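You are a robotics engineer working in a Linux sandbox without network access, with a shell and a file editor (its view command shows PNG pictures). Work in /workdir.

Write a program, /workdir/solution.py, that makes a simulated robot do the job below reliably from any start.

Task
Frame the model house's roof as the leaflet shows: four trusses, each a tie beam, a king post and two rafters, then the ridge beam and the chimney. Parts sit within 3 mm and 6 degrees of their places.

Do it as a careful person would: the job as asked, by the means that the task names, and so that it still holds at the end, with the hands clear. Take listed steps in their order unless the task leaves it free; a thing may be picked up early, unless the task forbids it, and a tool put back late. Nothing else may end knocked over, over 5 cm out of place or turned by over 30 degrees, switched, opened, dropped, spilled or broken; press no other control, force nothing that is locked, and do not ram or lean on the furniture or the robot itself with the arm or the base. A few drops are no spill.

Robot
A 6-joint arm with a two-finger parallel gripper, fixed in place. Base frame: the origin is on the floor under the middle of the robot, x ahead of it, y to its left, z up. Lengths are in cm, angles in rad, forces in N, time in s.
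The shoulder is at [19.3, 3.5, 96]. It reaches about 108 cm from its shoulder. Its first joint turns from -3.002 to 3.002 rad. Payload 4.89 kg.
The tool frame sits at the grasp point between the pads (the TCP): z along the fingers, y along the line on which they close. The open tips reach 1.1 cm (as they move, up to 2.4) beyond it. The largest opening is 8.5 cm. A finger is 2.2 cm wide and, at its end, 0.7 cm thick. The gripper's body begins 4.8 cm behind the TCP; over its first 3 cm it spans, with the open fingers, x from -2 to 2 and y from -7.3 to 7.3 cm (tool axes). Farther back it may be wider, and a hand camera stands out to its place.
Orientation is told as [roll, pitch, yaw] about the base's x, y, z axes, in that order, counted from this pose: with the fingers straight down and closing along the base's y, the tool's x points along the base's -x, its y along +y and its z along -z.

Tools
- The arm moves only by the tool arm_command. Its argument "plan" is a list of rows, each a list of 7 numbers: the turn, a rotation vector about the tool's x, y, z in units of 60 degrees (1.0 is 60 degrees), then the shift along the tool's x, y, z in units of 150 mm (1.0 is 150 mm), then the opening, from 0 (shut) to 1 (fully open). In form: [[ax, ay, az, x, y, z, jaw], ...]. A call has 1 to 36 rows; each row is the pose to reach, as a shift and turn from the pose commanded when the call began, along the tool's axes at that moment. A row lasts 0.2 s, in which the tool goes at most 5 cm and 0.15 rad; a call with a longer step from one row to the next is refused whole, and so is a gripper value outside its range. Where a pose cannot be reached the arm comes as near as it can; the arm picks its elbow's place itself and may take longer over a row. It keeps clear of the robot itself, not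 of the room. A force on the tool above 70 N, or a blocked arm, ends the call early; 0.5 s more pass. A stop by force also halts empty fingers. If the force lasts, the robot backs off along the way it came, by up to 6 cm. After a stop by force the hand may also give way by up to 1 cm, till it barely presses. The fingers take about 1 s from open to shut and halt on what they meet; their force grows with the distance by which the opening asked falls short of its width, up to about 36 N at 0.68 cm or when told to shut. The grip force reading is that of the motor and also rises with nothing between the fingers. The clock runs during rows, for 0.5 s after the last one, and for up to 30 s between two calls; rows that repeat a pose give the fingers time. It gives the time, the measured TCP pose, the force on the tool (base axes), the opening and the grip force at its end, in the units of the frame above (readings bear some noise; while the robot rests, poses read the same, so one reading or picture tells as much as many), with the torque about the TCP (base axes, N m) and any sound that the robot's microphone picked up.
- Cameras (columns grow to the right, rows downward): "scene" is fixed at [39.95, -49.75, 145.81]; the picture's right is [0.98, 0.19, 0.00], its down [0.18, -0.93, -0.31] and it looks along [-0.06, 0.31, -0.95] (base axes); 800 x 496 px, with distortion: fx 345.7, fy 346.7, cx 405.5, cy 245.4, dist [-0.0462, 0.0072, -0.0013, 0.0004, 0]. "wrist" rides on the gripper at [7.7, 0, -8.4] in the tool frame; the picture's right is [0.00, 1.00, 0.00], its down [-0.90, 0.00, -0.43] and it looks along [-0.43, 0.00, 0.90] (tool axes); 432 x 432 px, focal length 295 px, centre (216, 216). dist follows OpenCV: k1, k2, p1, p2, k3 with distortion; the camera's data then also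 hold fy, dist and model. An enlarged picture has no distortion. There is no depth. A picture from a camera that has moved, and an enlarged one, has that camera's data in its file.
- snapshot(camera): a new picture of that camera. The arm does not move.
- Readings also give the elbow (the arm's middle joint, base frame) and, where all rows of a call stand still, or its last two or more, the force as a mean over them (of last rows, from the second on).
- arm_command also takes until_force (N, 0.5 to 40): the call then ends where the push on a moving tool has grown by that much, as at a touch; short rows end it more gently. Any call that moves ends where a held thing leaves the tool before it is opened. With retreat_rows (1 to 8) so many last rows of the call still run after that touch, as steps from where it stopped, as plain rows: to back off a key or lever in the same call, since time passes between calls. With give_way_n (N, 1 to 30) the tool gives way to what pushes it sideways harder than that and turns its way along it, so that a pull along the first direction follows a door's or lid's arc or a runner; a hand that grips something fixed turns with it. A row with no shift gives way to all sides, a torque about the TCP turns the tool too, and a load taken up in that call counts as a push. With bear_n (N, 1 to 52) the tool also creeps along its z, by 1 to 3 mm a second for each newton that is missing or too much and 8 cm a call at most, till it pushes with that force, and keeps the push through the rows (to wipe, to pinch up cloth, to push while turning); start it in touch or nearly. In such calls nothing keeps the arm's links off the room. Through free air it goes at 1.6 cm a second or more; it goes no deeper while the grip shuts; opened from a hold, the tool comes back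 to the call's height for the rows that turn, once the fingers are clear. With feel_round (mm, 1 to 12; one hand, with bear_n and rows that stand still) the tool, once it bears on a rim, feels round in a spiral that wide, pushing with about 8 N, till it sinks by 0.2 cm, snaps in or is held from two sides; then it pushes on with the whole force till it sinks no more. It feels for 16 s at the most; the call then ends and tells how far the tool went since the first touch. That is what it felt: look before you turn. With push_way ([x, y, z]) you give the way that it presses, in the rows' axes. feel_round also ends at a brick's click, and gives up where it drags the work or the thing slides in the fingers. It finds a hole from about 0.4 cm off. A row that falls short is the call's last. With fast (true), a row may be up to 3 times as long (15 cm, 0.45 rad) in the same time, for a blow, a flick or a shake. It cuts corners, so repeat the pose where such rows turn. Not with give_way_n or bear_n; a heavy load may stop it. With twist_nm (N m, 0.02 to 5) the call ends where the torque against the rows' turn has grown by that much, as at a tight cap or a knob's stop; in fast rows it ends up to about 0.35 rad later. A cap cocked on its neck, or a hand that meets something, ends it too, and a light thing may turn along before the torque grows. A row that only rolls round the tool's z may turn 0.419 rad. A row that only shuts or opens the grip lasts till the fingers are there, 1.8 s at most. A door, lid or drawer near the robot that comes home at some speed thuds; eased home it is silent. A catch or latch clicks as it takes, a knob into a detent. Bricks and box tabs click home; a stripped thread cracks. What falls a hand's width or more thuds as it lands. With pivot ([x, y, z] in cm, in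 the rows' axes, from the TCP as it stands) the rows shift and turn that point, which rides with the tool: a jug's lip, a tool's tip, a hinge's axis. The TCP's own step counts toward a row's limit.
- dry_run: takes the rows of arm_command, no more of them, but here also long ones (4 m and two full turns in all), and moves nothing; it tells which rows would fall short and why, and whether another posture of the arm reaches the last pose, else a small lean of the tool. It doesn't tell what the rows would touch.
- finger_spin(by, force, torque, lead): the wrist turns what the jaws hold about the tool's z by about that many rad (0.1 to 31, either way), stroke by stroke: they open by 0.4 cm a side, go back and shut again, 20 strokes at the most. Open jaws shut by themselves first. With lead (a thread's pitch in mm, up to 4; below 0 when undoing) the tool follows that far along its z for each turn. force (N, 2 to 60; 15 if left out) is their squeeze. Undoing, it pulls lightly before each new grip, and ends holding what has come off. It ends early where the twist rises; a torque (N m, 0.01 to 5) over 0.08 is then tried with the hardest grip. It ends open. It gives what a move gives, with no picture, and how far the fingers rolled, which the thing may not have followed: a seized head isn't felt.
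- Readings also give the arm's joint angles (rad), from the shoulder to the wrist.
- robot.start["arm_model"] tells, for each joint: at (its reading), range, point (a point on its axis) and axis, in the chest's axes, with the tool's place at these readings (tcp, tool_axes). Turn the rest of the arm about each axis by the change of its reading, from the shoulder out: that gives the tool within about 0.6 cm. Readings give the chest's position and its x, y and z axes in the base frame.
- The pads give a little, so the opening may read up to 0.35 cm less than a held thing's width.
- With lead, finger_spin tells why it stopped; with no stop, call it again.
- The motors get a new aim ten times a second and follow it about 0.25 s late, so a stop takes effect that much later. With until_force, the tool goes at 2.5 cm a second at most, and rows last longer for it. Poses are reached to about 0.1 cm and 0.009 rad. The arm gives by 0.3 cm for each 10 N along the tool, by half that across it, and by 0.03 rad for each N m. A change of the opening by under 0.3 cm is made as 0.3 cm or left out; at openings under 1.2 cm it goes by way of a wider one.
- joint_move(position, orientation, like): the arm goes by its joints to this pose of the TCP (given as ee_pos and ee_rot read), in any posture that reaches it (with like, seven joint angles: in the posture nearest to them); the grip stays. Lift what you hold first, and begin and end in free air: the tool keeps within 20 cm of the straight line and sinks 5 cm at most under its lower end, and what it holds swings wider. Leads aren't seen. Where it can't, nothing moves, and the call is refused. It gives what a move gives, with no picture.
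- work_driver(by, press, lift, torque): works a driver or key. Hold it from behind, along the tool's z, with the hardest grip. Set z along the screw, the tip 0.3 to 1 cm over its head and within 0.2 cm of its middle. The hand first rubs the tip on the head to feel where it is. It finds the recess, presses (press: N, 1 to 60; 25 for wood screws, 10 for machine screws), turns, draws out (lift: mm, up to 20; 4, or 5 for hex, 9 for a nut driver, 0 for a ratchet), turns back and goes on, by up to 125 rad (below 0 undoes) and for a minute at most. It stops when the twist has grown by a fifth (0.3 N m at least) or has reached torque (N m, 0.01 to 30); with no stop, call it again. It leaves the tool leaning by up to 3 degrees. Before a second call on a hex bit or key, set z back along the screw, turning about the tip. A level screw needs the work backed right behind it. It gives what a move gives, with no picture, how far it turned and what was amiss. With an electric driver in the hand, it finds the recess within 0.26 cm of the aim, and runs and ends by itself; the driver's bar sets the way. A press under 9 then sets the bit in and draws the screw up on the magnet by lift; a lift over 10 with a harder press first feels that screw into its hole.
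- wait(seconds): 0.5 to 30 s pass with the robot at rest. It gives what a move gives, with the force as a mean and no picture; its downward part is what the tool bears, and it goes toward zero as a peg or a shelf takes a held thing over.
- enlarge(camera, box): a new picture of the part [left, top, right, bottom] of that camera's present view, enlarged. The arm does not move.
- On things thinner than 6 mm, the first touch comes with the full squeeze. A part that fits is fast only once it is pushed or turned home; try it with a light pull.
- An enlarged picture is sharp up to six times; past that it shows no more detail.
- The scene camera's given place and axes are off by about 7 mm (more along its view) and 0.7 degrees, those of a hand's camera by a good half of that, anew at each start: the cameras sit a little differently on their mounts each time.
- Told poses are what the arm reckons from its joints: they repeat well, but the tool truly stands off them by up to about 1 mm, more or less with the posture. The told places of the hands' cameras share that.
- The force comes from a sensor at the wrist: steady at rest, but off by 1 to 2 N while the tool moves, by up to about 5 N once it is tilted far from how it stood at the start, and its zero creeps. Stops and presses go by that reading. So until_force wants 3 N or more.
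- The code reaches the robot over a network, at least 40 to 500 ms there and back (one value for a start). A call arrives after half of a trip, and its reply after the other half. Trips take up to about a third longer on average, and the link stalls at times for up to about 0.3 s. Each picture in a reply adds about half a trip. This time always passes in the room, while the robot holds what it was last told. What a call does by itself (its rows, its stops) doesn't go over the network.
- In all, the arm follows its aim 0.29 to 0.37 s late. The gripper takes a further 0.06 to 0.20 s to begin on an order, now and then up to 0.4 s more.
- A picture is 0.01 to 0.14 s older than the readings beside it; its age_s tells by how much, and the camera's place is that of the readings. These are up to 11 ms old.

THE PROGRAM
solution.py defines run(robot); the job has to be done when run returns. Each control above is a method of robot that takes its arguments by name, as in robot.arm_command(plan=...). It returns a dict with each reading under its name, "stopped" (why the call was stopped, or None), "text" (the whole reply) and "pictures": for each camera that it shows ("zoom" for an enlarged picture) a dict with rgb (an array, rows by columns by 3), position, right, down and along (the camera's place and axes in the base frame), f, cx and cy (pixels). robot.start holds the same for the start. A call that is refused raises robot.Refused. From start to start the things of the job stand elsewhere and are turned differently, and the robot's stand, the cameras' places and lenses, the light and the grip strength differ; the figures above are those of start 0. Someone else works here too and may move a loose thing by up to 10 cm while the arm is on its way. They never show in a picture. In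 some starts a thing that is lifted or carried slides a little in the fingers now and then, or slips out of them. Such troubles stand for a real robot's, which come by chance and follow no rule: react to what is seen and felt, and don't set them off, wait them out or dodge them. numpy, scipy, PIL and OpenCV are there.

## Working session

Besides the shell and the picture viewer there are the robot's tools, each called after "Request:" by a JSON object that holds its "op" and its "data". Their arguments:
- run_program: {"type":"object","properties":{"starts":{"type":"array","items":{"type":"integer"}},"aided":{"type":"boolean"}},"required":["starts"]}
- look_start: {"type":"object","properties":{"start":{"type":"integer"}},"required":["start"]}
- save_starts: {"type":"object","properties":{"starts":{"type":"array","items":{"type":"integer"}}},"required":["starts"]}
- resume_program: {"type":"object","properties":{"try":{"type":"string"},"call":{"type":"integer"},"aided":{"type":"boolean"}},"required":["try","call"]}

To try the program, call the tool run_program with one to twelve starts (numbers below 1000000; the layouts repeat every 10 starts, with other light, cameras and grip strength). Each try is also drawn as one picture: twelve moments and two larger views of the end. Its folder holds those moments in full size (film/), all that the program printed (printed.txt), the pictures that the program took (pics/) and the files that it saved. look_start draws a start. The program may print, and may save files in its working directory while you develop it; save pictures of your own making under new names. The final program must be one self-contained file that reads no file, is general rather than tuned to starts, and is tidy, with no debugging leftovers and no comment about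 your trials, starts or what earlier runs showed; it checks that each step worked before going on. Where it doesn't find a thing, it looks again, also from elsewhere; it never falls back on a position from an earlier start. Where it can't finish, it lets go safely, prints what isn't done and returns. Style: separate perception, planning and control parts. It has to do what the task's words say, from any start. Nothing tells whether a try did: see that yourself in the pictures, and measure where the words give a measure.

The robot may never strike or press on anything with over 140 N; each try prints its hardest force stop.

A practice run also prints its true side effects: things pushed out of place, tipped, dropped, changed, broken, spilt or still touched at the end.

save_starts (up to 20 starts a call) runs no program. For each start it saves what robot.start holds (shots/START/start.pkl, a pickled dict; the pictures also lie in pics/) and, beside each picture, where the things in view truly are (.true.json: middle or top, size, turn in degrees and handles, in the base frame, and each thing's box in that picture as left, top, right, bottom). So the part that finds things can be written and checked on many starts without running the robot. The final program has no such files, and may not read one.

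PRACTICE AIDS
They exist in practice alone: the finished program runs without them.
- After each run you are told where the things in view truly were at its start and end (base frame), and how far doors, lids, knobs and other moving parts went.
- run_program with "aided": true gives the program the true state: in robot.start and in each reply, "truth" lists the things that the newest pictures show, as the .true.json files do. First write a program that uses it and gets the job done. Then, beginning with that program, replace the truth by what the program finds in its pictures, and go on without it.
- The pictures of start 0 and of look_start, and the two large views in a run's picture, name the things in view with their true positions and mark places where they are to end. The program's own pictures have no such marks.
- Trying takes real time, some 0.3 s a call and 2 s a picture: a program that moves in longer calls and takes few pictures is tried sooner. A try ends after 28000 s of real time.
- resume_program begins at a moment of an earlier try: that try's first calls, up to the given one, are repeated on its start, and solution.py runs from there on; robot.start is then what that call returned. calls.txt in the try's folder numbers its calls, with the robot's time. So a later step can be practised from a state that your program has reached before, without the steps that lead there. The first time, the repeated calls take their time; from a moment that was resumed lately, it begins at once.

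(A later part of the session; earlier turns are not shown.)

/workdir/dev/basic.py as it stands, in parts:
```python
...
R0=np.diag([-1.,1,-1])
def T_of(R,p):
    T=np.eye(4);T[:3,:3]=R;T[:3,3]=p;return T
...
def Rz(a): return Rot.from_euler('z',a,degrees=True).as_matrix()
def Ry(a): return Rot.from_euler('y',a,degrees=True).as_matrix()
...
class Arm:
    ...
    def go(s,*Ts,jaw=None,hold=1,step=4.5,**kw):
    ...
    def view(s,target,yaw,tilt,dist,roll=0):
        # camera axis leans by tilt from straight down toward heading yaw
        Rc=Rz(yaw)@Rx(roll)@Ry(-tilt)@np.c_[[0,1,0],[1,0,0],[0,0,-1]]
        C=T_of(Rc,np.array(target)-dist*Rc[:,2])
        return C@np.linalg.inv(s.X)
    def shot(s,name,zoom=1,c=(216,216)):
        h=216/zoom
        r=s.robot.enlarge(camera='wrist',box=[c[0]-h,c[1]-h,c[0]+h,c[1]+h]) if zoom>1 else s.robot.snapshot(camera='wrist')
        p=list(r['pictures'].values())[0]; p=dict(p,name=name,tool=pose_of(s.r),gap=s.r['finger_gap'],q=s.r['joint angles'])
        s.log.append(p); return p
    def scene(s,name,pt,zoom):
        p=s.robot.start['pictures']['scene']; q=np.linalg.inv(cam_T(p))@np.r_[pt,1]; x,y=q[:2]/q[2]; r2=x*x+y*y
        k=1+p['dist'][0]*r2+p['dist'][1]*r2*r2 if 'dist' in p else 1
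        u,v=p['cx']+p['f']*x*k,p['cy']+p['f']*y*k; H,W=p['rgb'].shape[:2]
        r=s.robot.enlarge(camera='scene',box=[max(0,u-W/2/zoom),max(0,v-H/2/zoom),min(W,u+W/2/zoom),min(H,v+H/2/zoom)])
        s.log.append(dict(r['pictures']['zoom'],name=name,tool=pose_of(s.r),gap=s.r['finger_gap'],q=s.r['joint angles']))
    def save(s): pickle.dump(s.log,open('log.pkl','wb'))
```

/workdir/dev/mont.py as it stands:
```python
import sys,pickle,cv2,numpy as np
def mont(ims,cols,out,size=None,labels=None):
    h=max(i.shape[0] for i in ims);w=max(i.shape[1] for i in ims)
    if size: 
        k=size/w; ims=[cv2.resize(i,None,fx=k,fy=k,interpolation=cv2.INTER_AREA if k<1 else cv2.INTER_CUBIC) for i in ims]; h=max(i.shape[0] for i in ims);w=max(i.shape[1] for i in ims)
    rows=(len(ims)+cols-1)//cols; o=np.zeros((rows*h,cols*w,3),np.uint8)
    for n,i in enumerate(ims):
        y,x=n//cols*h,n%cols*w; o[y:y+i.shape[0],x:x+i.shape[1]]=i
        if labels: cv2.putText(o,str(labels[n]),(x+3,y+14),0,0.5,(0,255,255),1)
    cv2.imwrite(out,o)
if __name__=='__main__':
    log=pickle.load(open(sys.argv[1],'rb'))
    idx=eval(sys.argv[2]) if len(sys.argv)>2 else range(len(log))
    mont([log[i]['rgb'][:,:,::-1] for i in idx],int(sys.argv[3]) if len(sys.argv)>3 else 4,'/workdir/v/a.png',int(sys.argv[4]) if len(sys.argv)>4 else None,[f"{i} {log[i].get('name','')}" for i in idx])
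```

View /workdir/v/a.png

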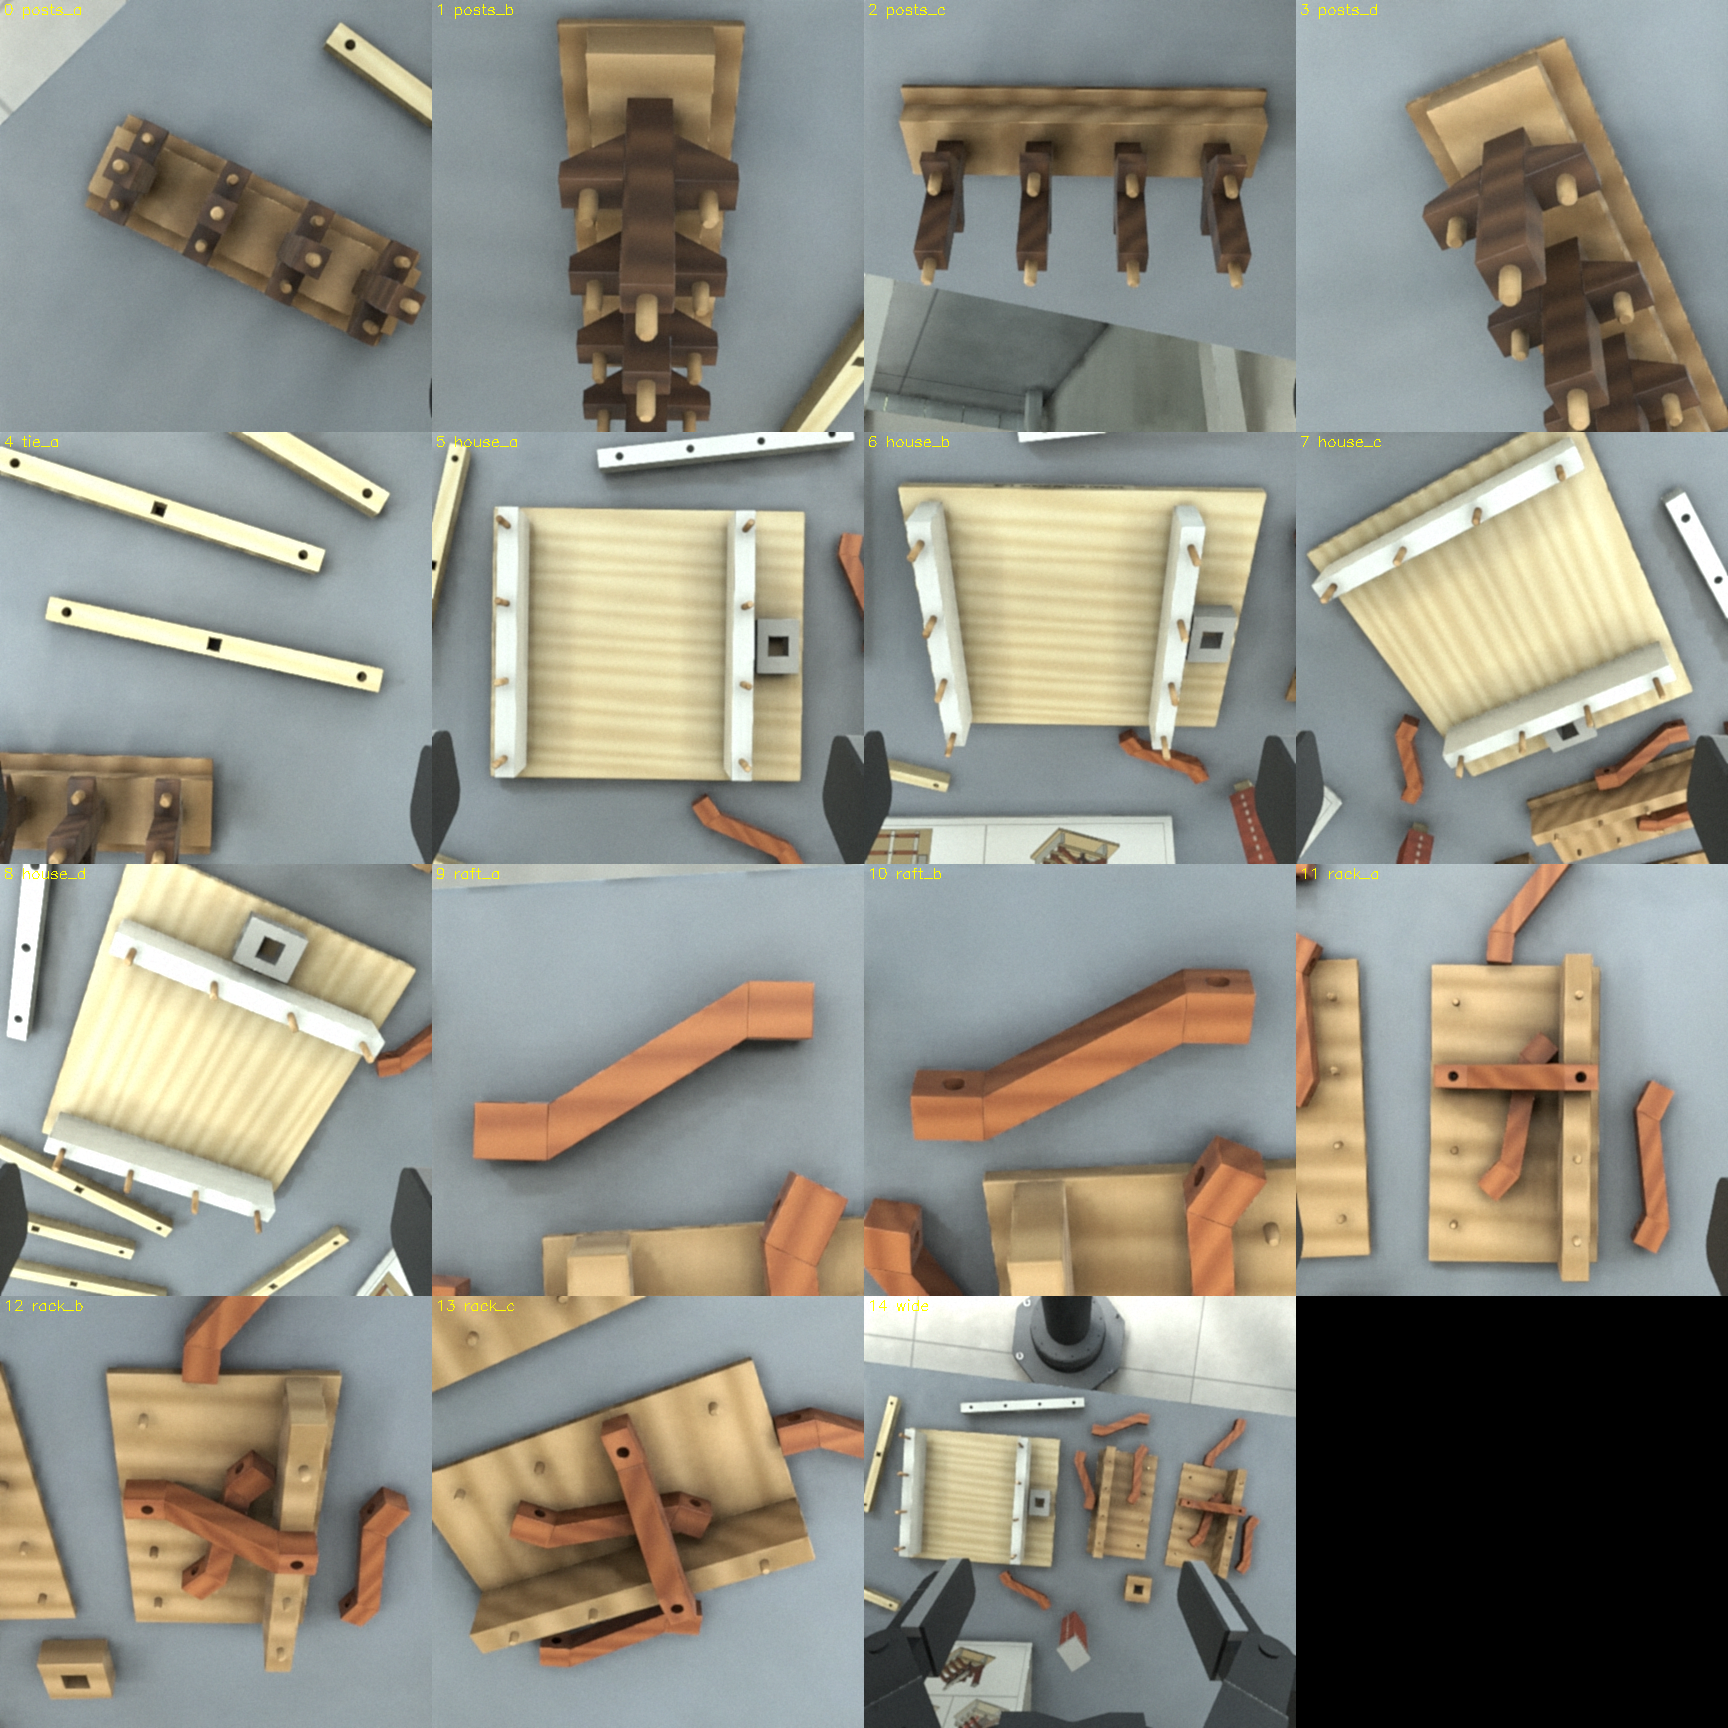

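Request:
{"op": "save_starts", "data": {"starts": [10,11,12,13,14,15,16,17,18,19,20,21,22,23,24,25,26,27,28,29]}}

```text
shots/10: start.pkl, pics/000_scene.true.json, pics/000_wrist.true.json
shots/11: start.pkl, pics/000_scene.true.json, pics/000_wrist.true.json
shots/12: start.pkl, pics/000_scene.true.json, pics/000_wrist.true.json
shots/13: start.pkl, pics/000_scene.true.json, pics/000_wrist.true.json
shots/14: start.pkl, pics/000_scene.true.json, pics/000_wrist.true.json
shots/15: start.pkl, pics/000_scene.true.json, pics/000_wrist.true.json
shots/16: start.pkl, pics/000_scene.true.json, pics/000_wrist.true.json
shots/17: start.pkl, pics/000_scene.true.json, pics/000_wrist.true.json
shots/18: start.pkl, pics/000_scene.true.json, pics/000_wrist.true.json
shots/19: start.pkl, pics/000_scene.true.json, pics/000_wrist.true.json
shots/20: start.pkl, pics/000_scene.true.json, pics/000_wrist.true.json
shots/21: start.pkl, pics/000_scene.true.json, pics/000_wrist.true.json
shots/22: start.pkl, pics/000_scene.true.json, pics/000_wrist.true.json
shots/23: start.pkl, pics/000_scene.true.json, pics/000_wrist.true.json
shots/24: start.pkl, pics/000_scene.true.json, pics/000_wrist.true.json
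shots/25: start.pkl, pics/000_scene.true.json, pics/000_wrist.true.json
shots/26: start.pkl, pics/000_scene.true.json, pics/000_wrist.true.json
shots/27: start.pkl, pics/000_scene.true.json, pics/000_wrist.true.json
shots/28: start.pkl, pics/000_scene.true.json, pics/000_wrist.true.json
shots/29: start.pkl, pics/000_scene.true.json, pics/000_wrist.true.json
```

```bash
cd /workdir; python3 - <<'E'
import sys; sys.path.insert(0,'dev')
from mont import mont
import cv2,pickle,json
mont([cv2.imread(f'shots/{i}/pics/000_wrist.png') for i in range(30)],10,'v/a.png',190,list(range(30)))
mont([cv2.imread(f'shots/{i}/pics/000_scene.png') for i in range(10,30)],5,'v/b.png',380,list(range(10,30)))
for i in (0,10,20,2,12,22,5,15,25):
    d=pickle.load(open(f'shots/{i}/start.pkl','rb'))
    t=json.load(open(f'shots/{i}/pics/000_scene.true.json'))['things']
    w=d['pictures']['wrist']
    print(i,d['ee_pos'],d['pictures']['scene']['position'],d['pictures']['scene']['f'],w['f'],w.get('dist'),t[0]['centre'],t[0]['yaw'],t[1]['centre'],t[1]['yaw'])
E
```

```text
0 [32.67, -48.86, 99.55] [ 39.95 -49.75 145.81] 345.7 294.8 None [63.5, -10.0, 77.8] -90.0 [73.6, 8.1, 75.2] 121.0
10 [57.22, 5.82, 105.29] [ 40.39  49.55 130.03] 402.2 294.8 None [63.5, -10.0, 77.8] -90.0 [73.6, 8.1, 75.2] 121.0
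20 [42.25, 19.16, 105.0] [  5.59  49.59 130.2 ] 434.8 294.8 None [63.5, -10.0, 77.8] -90.0 [73.6, 8.1, 75.2] 121.0
2 [61.58, 17.56, 104.72] [ 39.94  64.8  129.8 ] 296.1 294.8 None [46.4, 45.7, 77.8] 46.0 [12.6, 59.6, 75.3] -141.0
12 [57.99, 27.34, 108.69] [ 22.31  50.15 145.85] 333.4 294.8 None [46.4, 45.7, 77.8] 46.0 [12.6, 59.6, 75.3] -141.0
22 [48.22, 37.33, 100.03] [  5.31  49.95 145.83] 398.4 294.8 None [46.4, 45.7, 77.8] 46.0 [12.6, 59.6, 75.3] -141.0
5 [13.45, 62.69, 106.5] [ 22.3  -64.31 146.27] 406.8 294.8 None [59.7, 44.2, 77.8] -46.0 [19.0, 57.6, 74.7] 121.0
15 [27.39, 58.0, 108.99] [ 40.35 -49.42 146.13] 379.6 294.8 None [59.7, 44.2, 77.8] -46.0 [19.0, 57.5, 74.7] 121.0
25 [54.25, 0.13, 99.72] [  5.4   49.86 145.89] 414.9 294.8 None [59.7, 44.2, 77.8] -46.0 [19.0, 57.5, 74.7] 121.0
```

View /workdir/v/a.png

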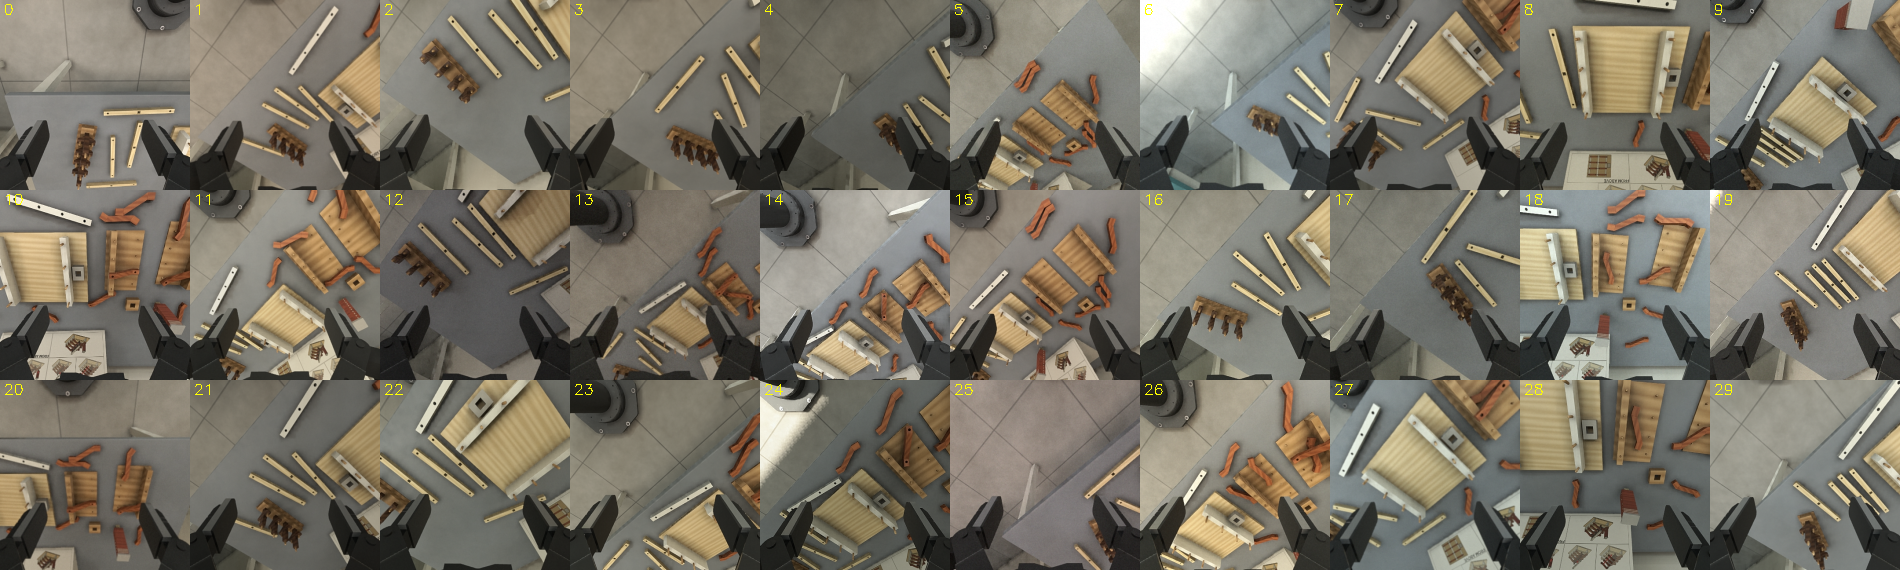

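View /workdir/v/b.png

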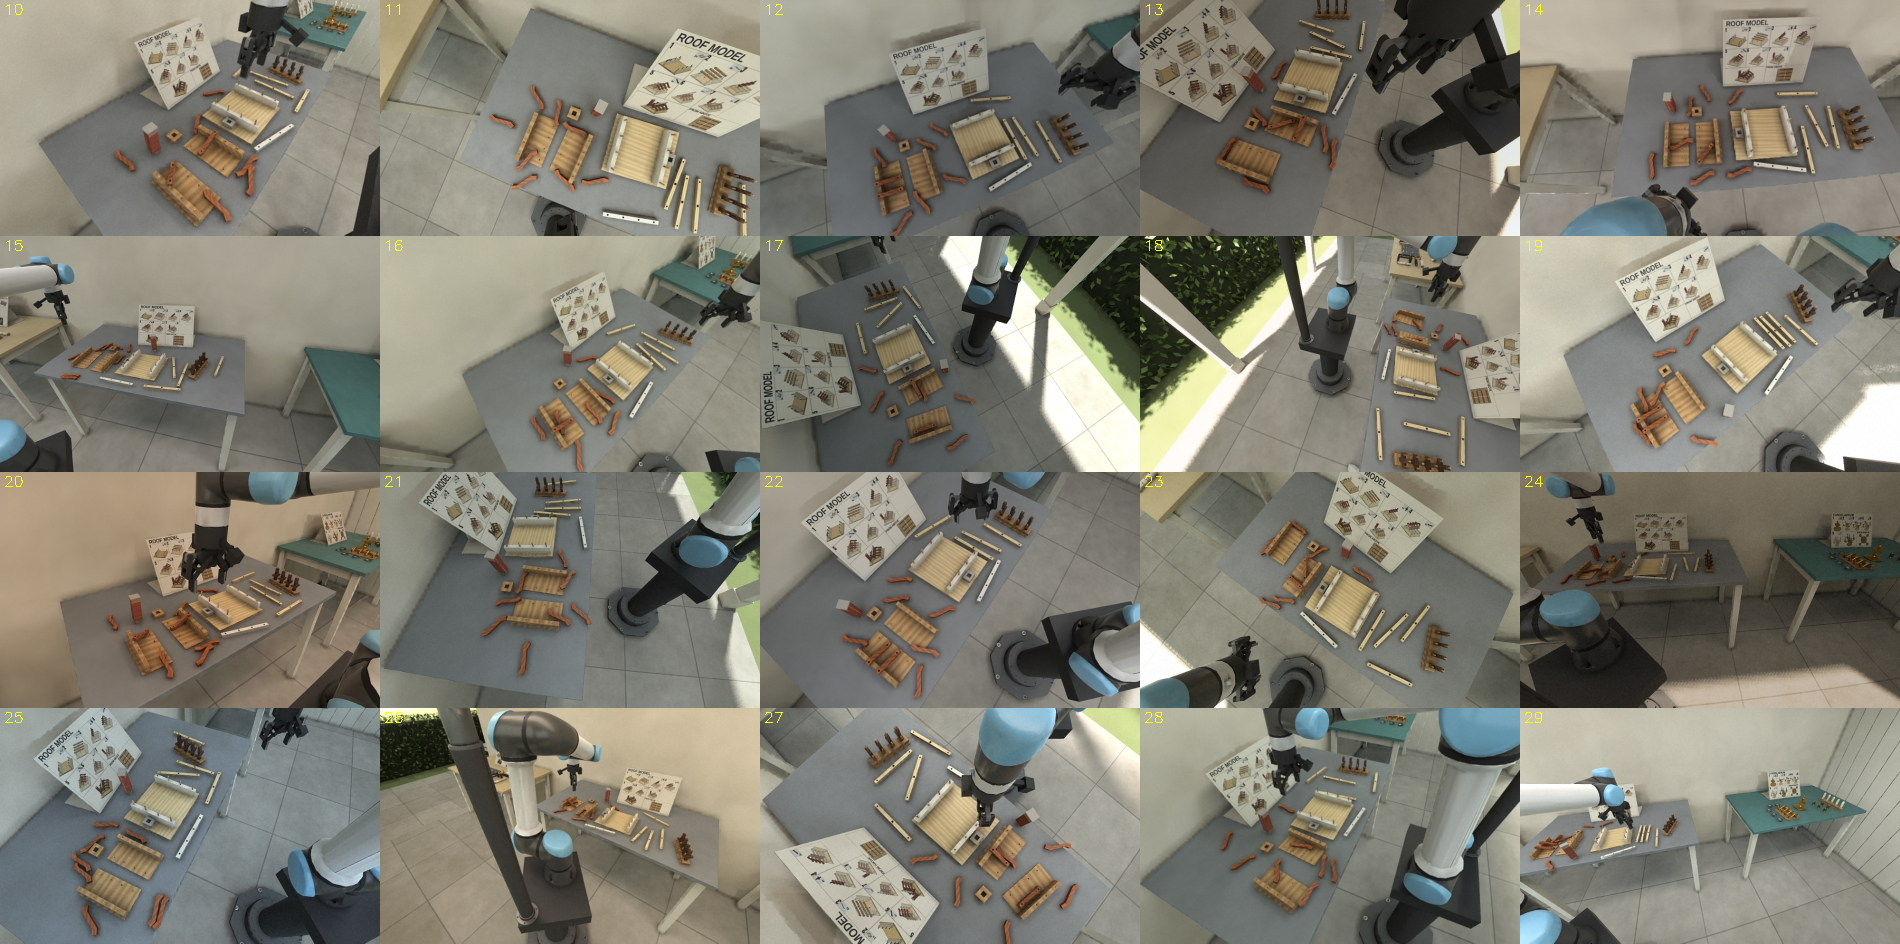

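```bash
cd /workdir; cat dev/basic.py > solution.py; cat >> solution.py <<'E'
def run(robot):
    a=Arm(robot)
    def L(name,t,yaw,tilt,dist,zoom,roll=0):
        a.go(a.view(t,yaw,tilt,dist,roll),hold=3); a.shot(name,zoom)
    # start 2: scene camera at 39.9,64.8,129.8
    for P in ([39.9,64.8,110],[39.9,64.8,118],[30,50,112]):
        D=np.linalg.inv(a.T)@T_of(Rz(58)@R0,P)
        print(P,robot.dry_run(plan=[[*map(float,Rot.from_matrix(D[:3,:3]).as_rotvec()/(np.pi/3)),*map(float,D[:3,3]/15),1.0]])['text'])
    # gripper seen from the scene camera, tool level
    P=np.array([52,48,98.])
    T=T_of(Rz(45)@Ry(-90)@R0,P)
    a.go(T_of(Rz(45)@R0,P+[0,0,4]),T,hold=3); a.shot('level')
    for jaw in (1,0.35,0.16,0):
        a.go(T,jaw=jaw,hold=6); a.scene(f'grip{jaw}',P+[-4,-4,0],2.2); a.shot(f'w{jaw}')
    T2=T@T_of(Rz(90),[0,0,0]); a.go(T2,jaw=0.35,hold=4); a.scene('side',P+[-4,-4,0],2.2)
    T2=T@T_of(Rz(175),[0,0,0]); a.go(T@T_of(Rz(130),[0,0,0]),T2,jaw=0.35,hold=4); a.scene('top',P+[-4,-4,0],2.2);a.shot('x')
    a.go(T@T_of(Rz(90),[0,0,0]),T,jaw=1,hold=2)
    a.go(T_of(Rz(45)@Ry(-120)@R0,[40,40,105]),hold=2); a.shot('up')
    a.go(T_of(Rz(45)@R0,[40,45,105]),hold=2)
    a.go(a.view([30,72,74],60,20,48),hold=3); a.shot('wide')
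    a.save()
E
python3 - <<'E'
import pickle,numpy as np,cv2
d=pickle.load(open('/workdir/shots/2/start.pkl','rb'));p=d['pictures']['scene']
def bp(u,v,z):
    x=cv2.undistortPoints(np.array([[[u,v]]],float),np.array([[p['f'],0,p['cx']],[0,p['fy'],p['cy']],[0,0,1]]),p['dist'])[0,0]
    r=p['right']*x[0]+p['down']*x[1]+p['along']; return p['position']+r*(z-p['position'][2])/r[2]
print('holder',bp(487,873-496,76),'chim top',bp(521,938-496,86),bp(521,938-496,88),'base',bp(498,915-496,75))
E
```

```text
holder [29.40033949 77.25627591 76.        ] chim top [30.00545265 84.01157865 86.        ] [30.45908495 83.13433761 88.        ] base [29.86209577 84.30746843 75.        ]
```

Request:
{"op": "run_program", "data": {"starts": [2]}}

```text
start 2: the program ran to its end; ended at 50 s after 28 calls; force stops 0; side effects: none; picture: runs/007_start2/film.png
truly, at the start (base frame, cm): model house middle [46.4, 45.7, 77.8], turned 46.0 degrees; rafter middle [12.6, 59.6, 75.3], turned -141.0 degrees; rafter middle [42.9, 67.0, 74.7], turned -125.0 degrees; rafter middle [26.0, 51.2, 74.7], turned 74.0 degrees; rafter middle [34.4, 68.9, 74.7], turned 62.0 degrees; rafter middle [2.8, 62.8, 74.7], turned 142.0 degrees; rafter middle [10.8, 72.1, 77.2], turned -45.0 degrees; rafter middle [14.1, 75.5, 77.2], turned -45.0 degrees; rafter middle [20.2, 85.1, 75.0], turned 41.0 degrees; tie beam middle [53.4, 32.9, 74.7], turned 45.0 degrees; king post middle [59.6, 5.8, 79.5], turned -49.0 degrees; tie beam middle [69.1, 49.5, 74.7], turned 119.0 degrees; king post middle [63.1, 8.9, 79.5], turned -49.0 degrees; tie beam middle [56.6, 28.6, 74.7], turned -132.0 degrees; king post middle [66.7, 12.0, 79.5], turned -49.0 degrees; tie beam middle [58.7,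 17.9, 74.7], turned 43.0 degrees
truly, at the end (base frame, cm): model house middle [46.4, 45.7, 77.8], turned 46.0 degrees; rafter middle [12.6, 59.6, 75.3], turned -141.0 degrees; rafter middle [42.9, 67.0, 74.7], turned -125.0 degrees; rafter middle [26.0, 51.2, 74.7], turned 74.0 degrees; rafter middle [34.4, 68.9, 74.7], turned 62.0 degrees; rafter middle [2.8, 62.8, 74.7], turned 142.0 degrees; rafter middle [10.8, 72.1, 77.2], turned -45.0 degrees; rafter middle [14.1, 75.5, 77.2], turned -45.0 degrees; rafter middle [20.2, 85.1, 75.0], turned 41.0 degrees; tie beam middle [53.4, 32.9, 74.7], turned 45.0 degrees; king post middle [59.6, 5.8, 79.5], turned -49.0 degrees; tie beam middle [69.1, 49.5, 74.7], turned 119.0 degrees; king post middle [63.1, 8.9, 79.5], turned -49.0 degrees; tie beam middle [56.6, 28.6, 74.7], turned -132.0 degrees; king post middle [66.7, 12.0, 79.5], turned -49.0 degrees; tie beam middle [58.7, 17.9, 74.7], turned 43.0 degrees
[39.9, 64.8, 110] every row is in reach
[39.9, 64.8, 118] every row is in reach
[30, 50, 112] every row is in reach
t 6.8 err [ 0.03 -0.03  0.04] [ 0.003 -0.     0.   ] F [0.6, -1.1, 0.5] gap 8.51 0.2 q [0.497, 0.789, 0.0, 2.096, 4.454, 1.286, -0.002]
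t 9.7 err [ 0.03 -0.04  0.05] [ 0.003 -0.     0.   ] F [0.8, -0.9, 0.4] gap 8.51 0.1 q [0.497, 0.789, 0.0, 2.094, 4.454, 1.288, -0.002]
t 14.2 err [ 0.02 -0.04  0.05] [ 0.003  0.001 -0.   ] F [0.2, -1.2, 0.7] gap 2.93 0.1 q [0.497, 0.789, 0.0, 2.096, 4.454, 1.288, -0.002]
t 18.3 err [ 0.02 -0.04  0.05] [ 0.003 -0.     0.   ] F [0.6, -1.0, 0.3] gap 1.32 0.0 q [0.497, 0.789, 0.0, 2.096, 4.454, 1.288, -0.002]
t 22.3 err [ 0.02 -0.04  0.05] [ 0.003 -0.     0.   ] F [0.5, -1.0, 0.3] gap 0.0 16.7 q [0.497, 0.789, 0.0, 2.096, 4.454, 1.288, -0.002]
t 27.8 err [-0.01  0.    0.02] [-0.003  0.001  0.002] F [0.7, -0.9, 0.3] gap 2.99 0.0 q [0.496, 0.792, 0.0, 2.094, 4.459, 1.281, 1.574]
t 32.5 err [0.01 0.01 0.01] [ 0.001 -0.002  0.   ] F [0.6, -1.6, 0.5] gap 2.99 0.0 q [0.494, 0.787, 0.0, 2.096, 4.454, 1.278, 3.054]
t 39.7 err [-0.02 -0.03  0.  ] [-0.004 -0.002  0.003] F [0.7, -1.3, 0.3] gap 8.51 0.0 q [0.494, 0.791, 0.0, 2.096, 4.459, 1.276, 0.003]
t 41.2 err [ 8.18 -1.8   5.59] [-0.003  0.336  0.001] F [0.6, -1.5, 0.4] gap 8.51 0.1 q [0.485, 0.817, 0.0, 2.169, 4.754, 1.272, 0.059]
t 46.3 err [-8.7  -1.76  5.44] [-0.001  0.33  -0.003] F [-0.1, -0.1, -0.1] gap 8.51 0.0 q [0.682, 0.578, 0.0, 1.145, 1.393, 1.604, -0.101]
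t 49.0 err [-10.03  -4.37   5.64] [-0.085  0.321 -0.005] F [-0.1, 0.3, -0.8] gap 8.51 0.0 q [0.991, 1.066, 0.0, 0.164, 0.81, 1.51, -0.07]
```

```bash
cd /workdir; python3 dev/mont.py runs/007_start2/log.pkl "[1,3,5,9,10,12]" 2 800; cp v/a.png v/b.png; python3 dev/mont.py runs/007_start2/log.pkl "[2,4,6,8,11,13]" 6 300
```

```text
(no output)
```

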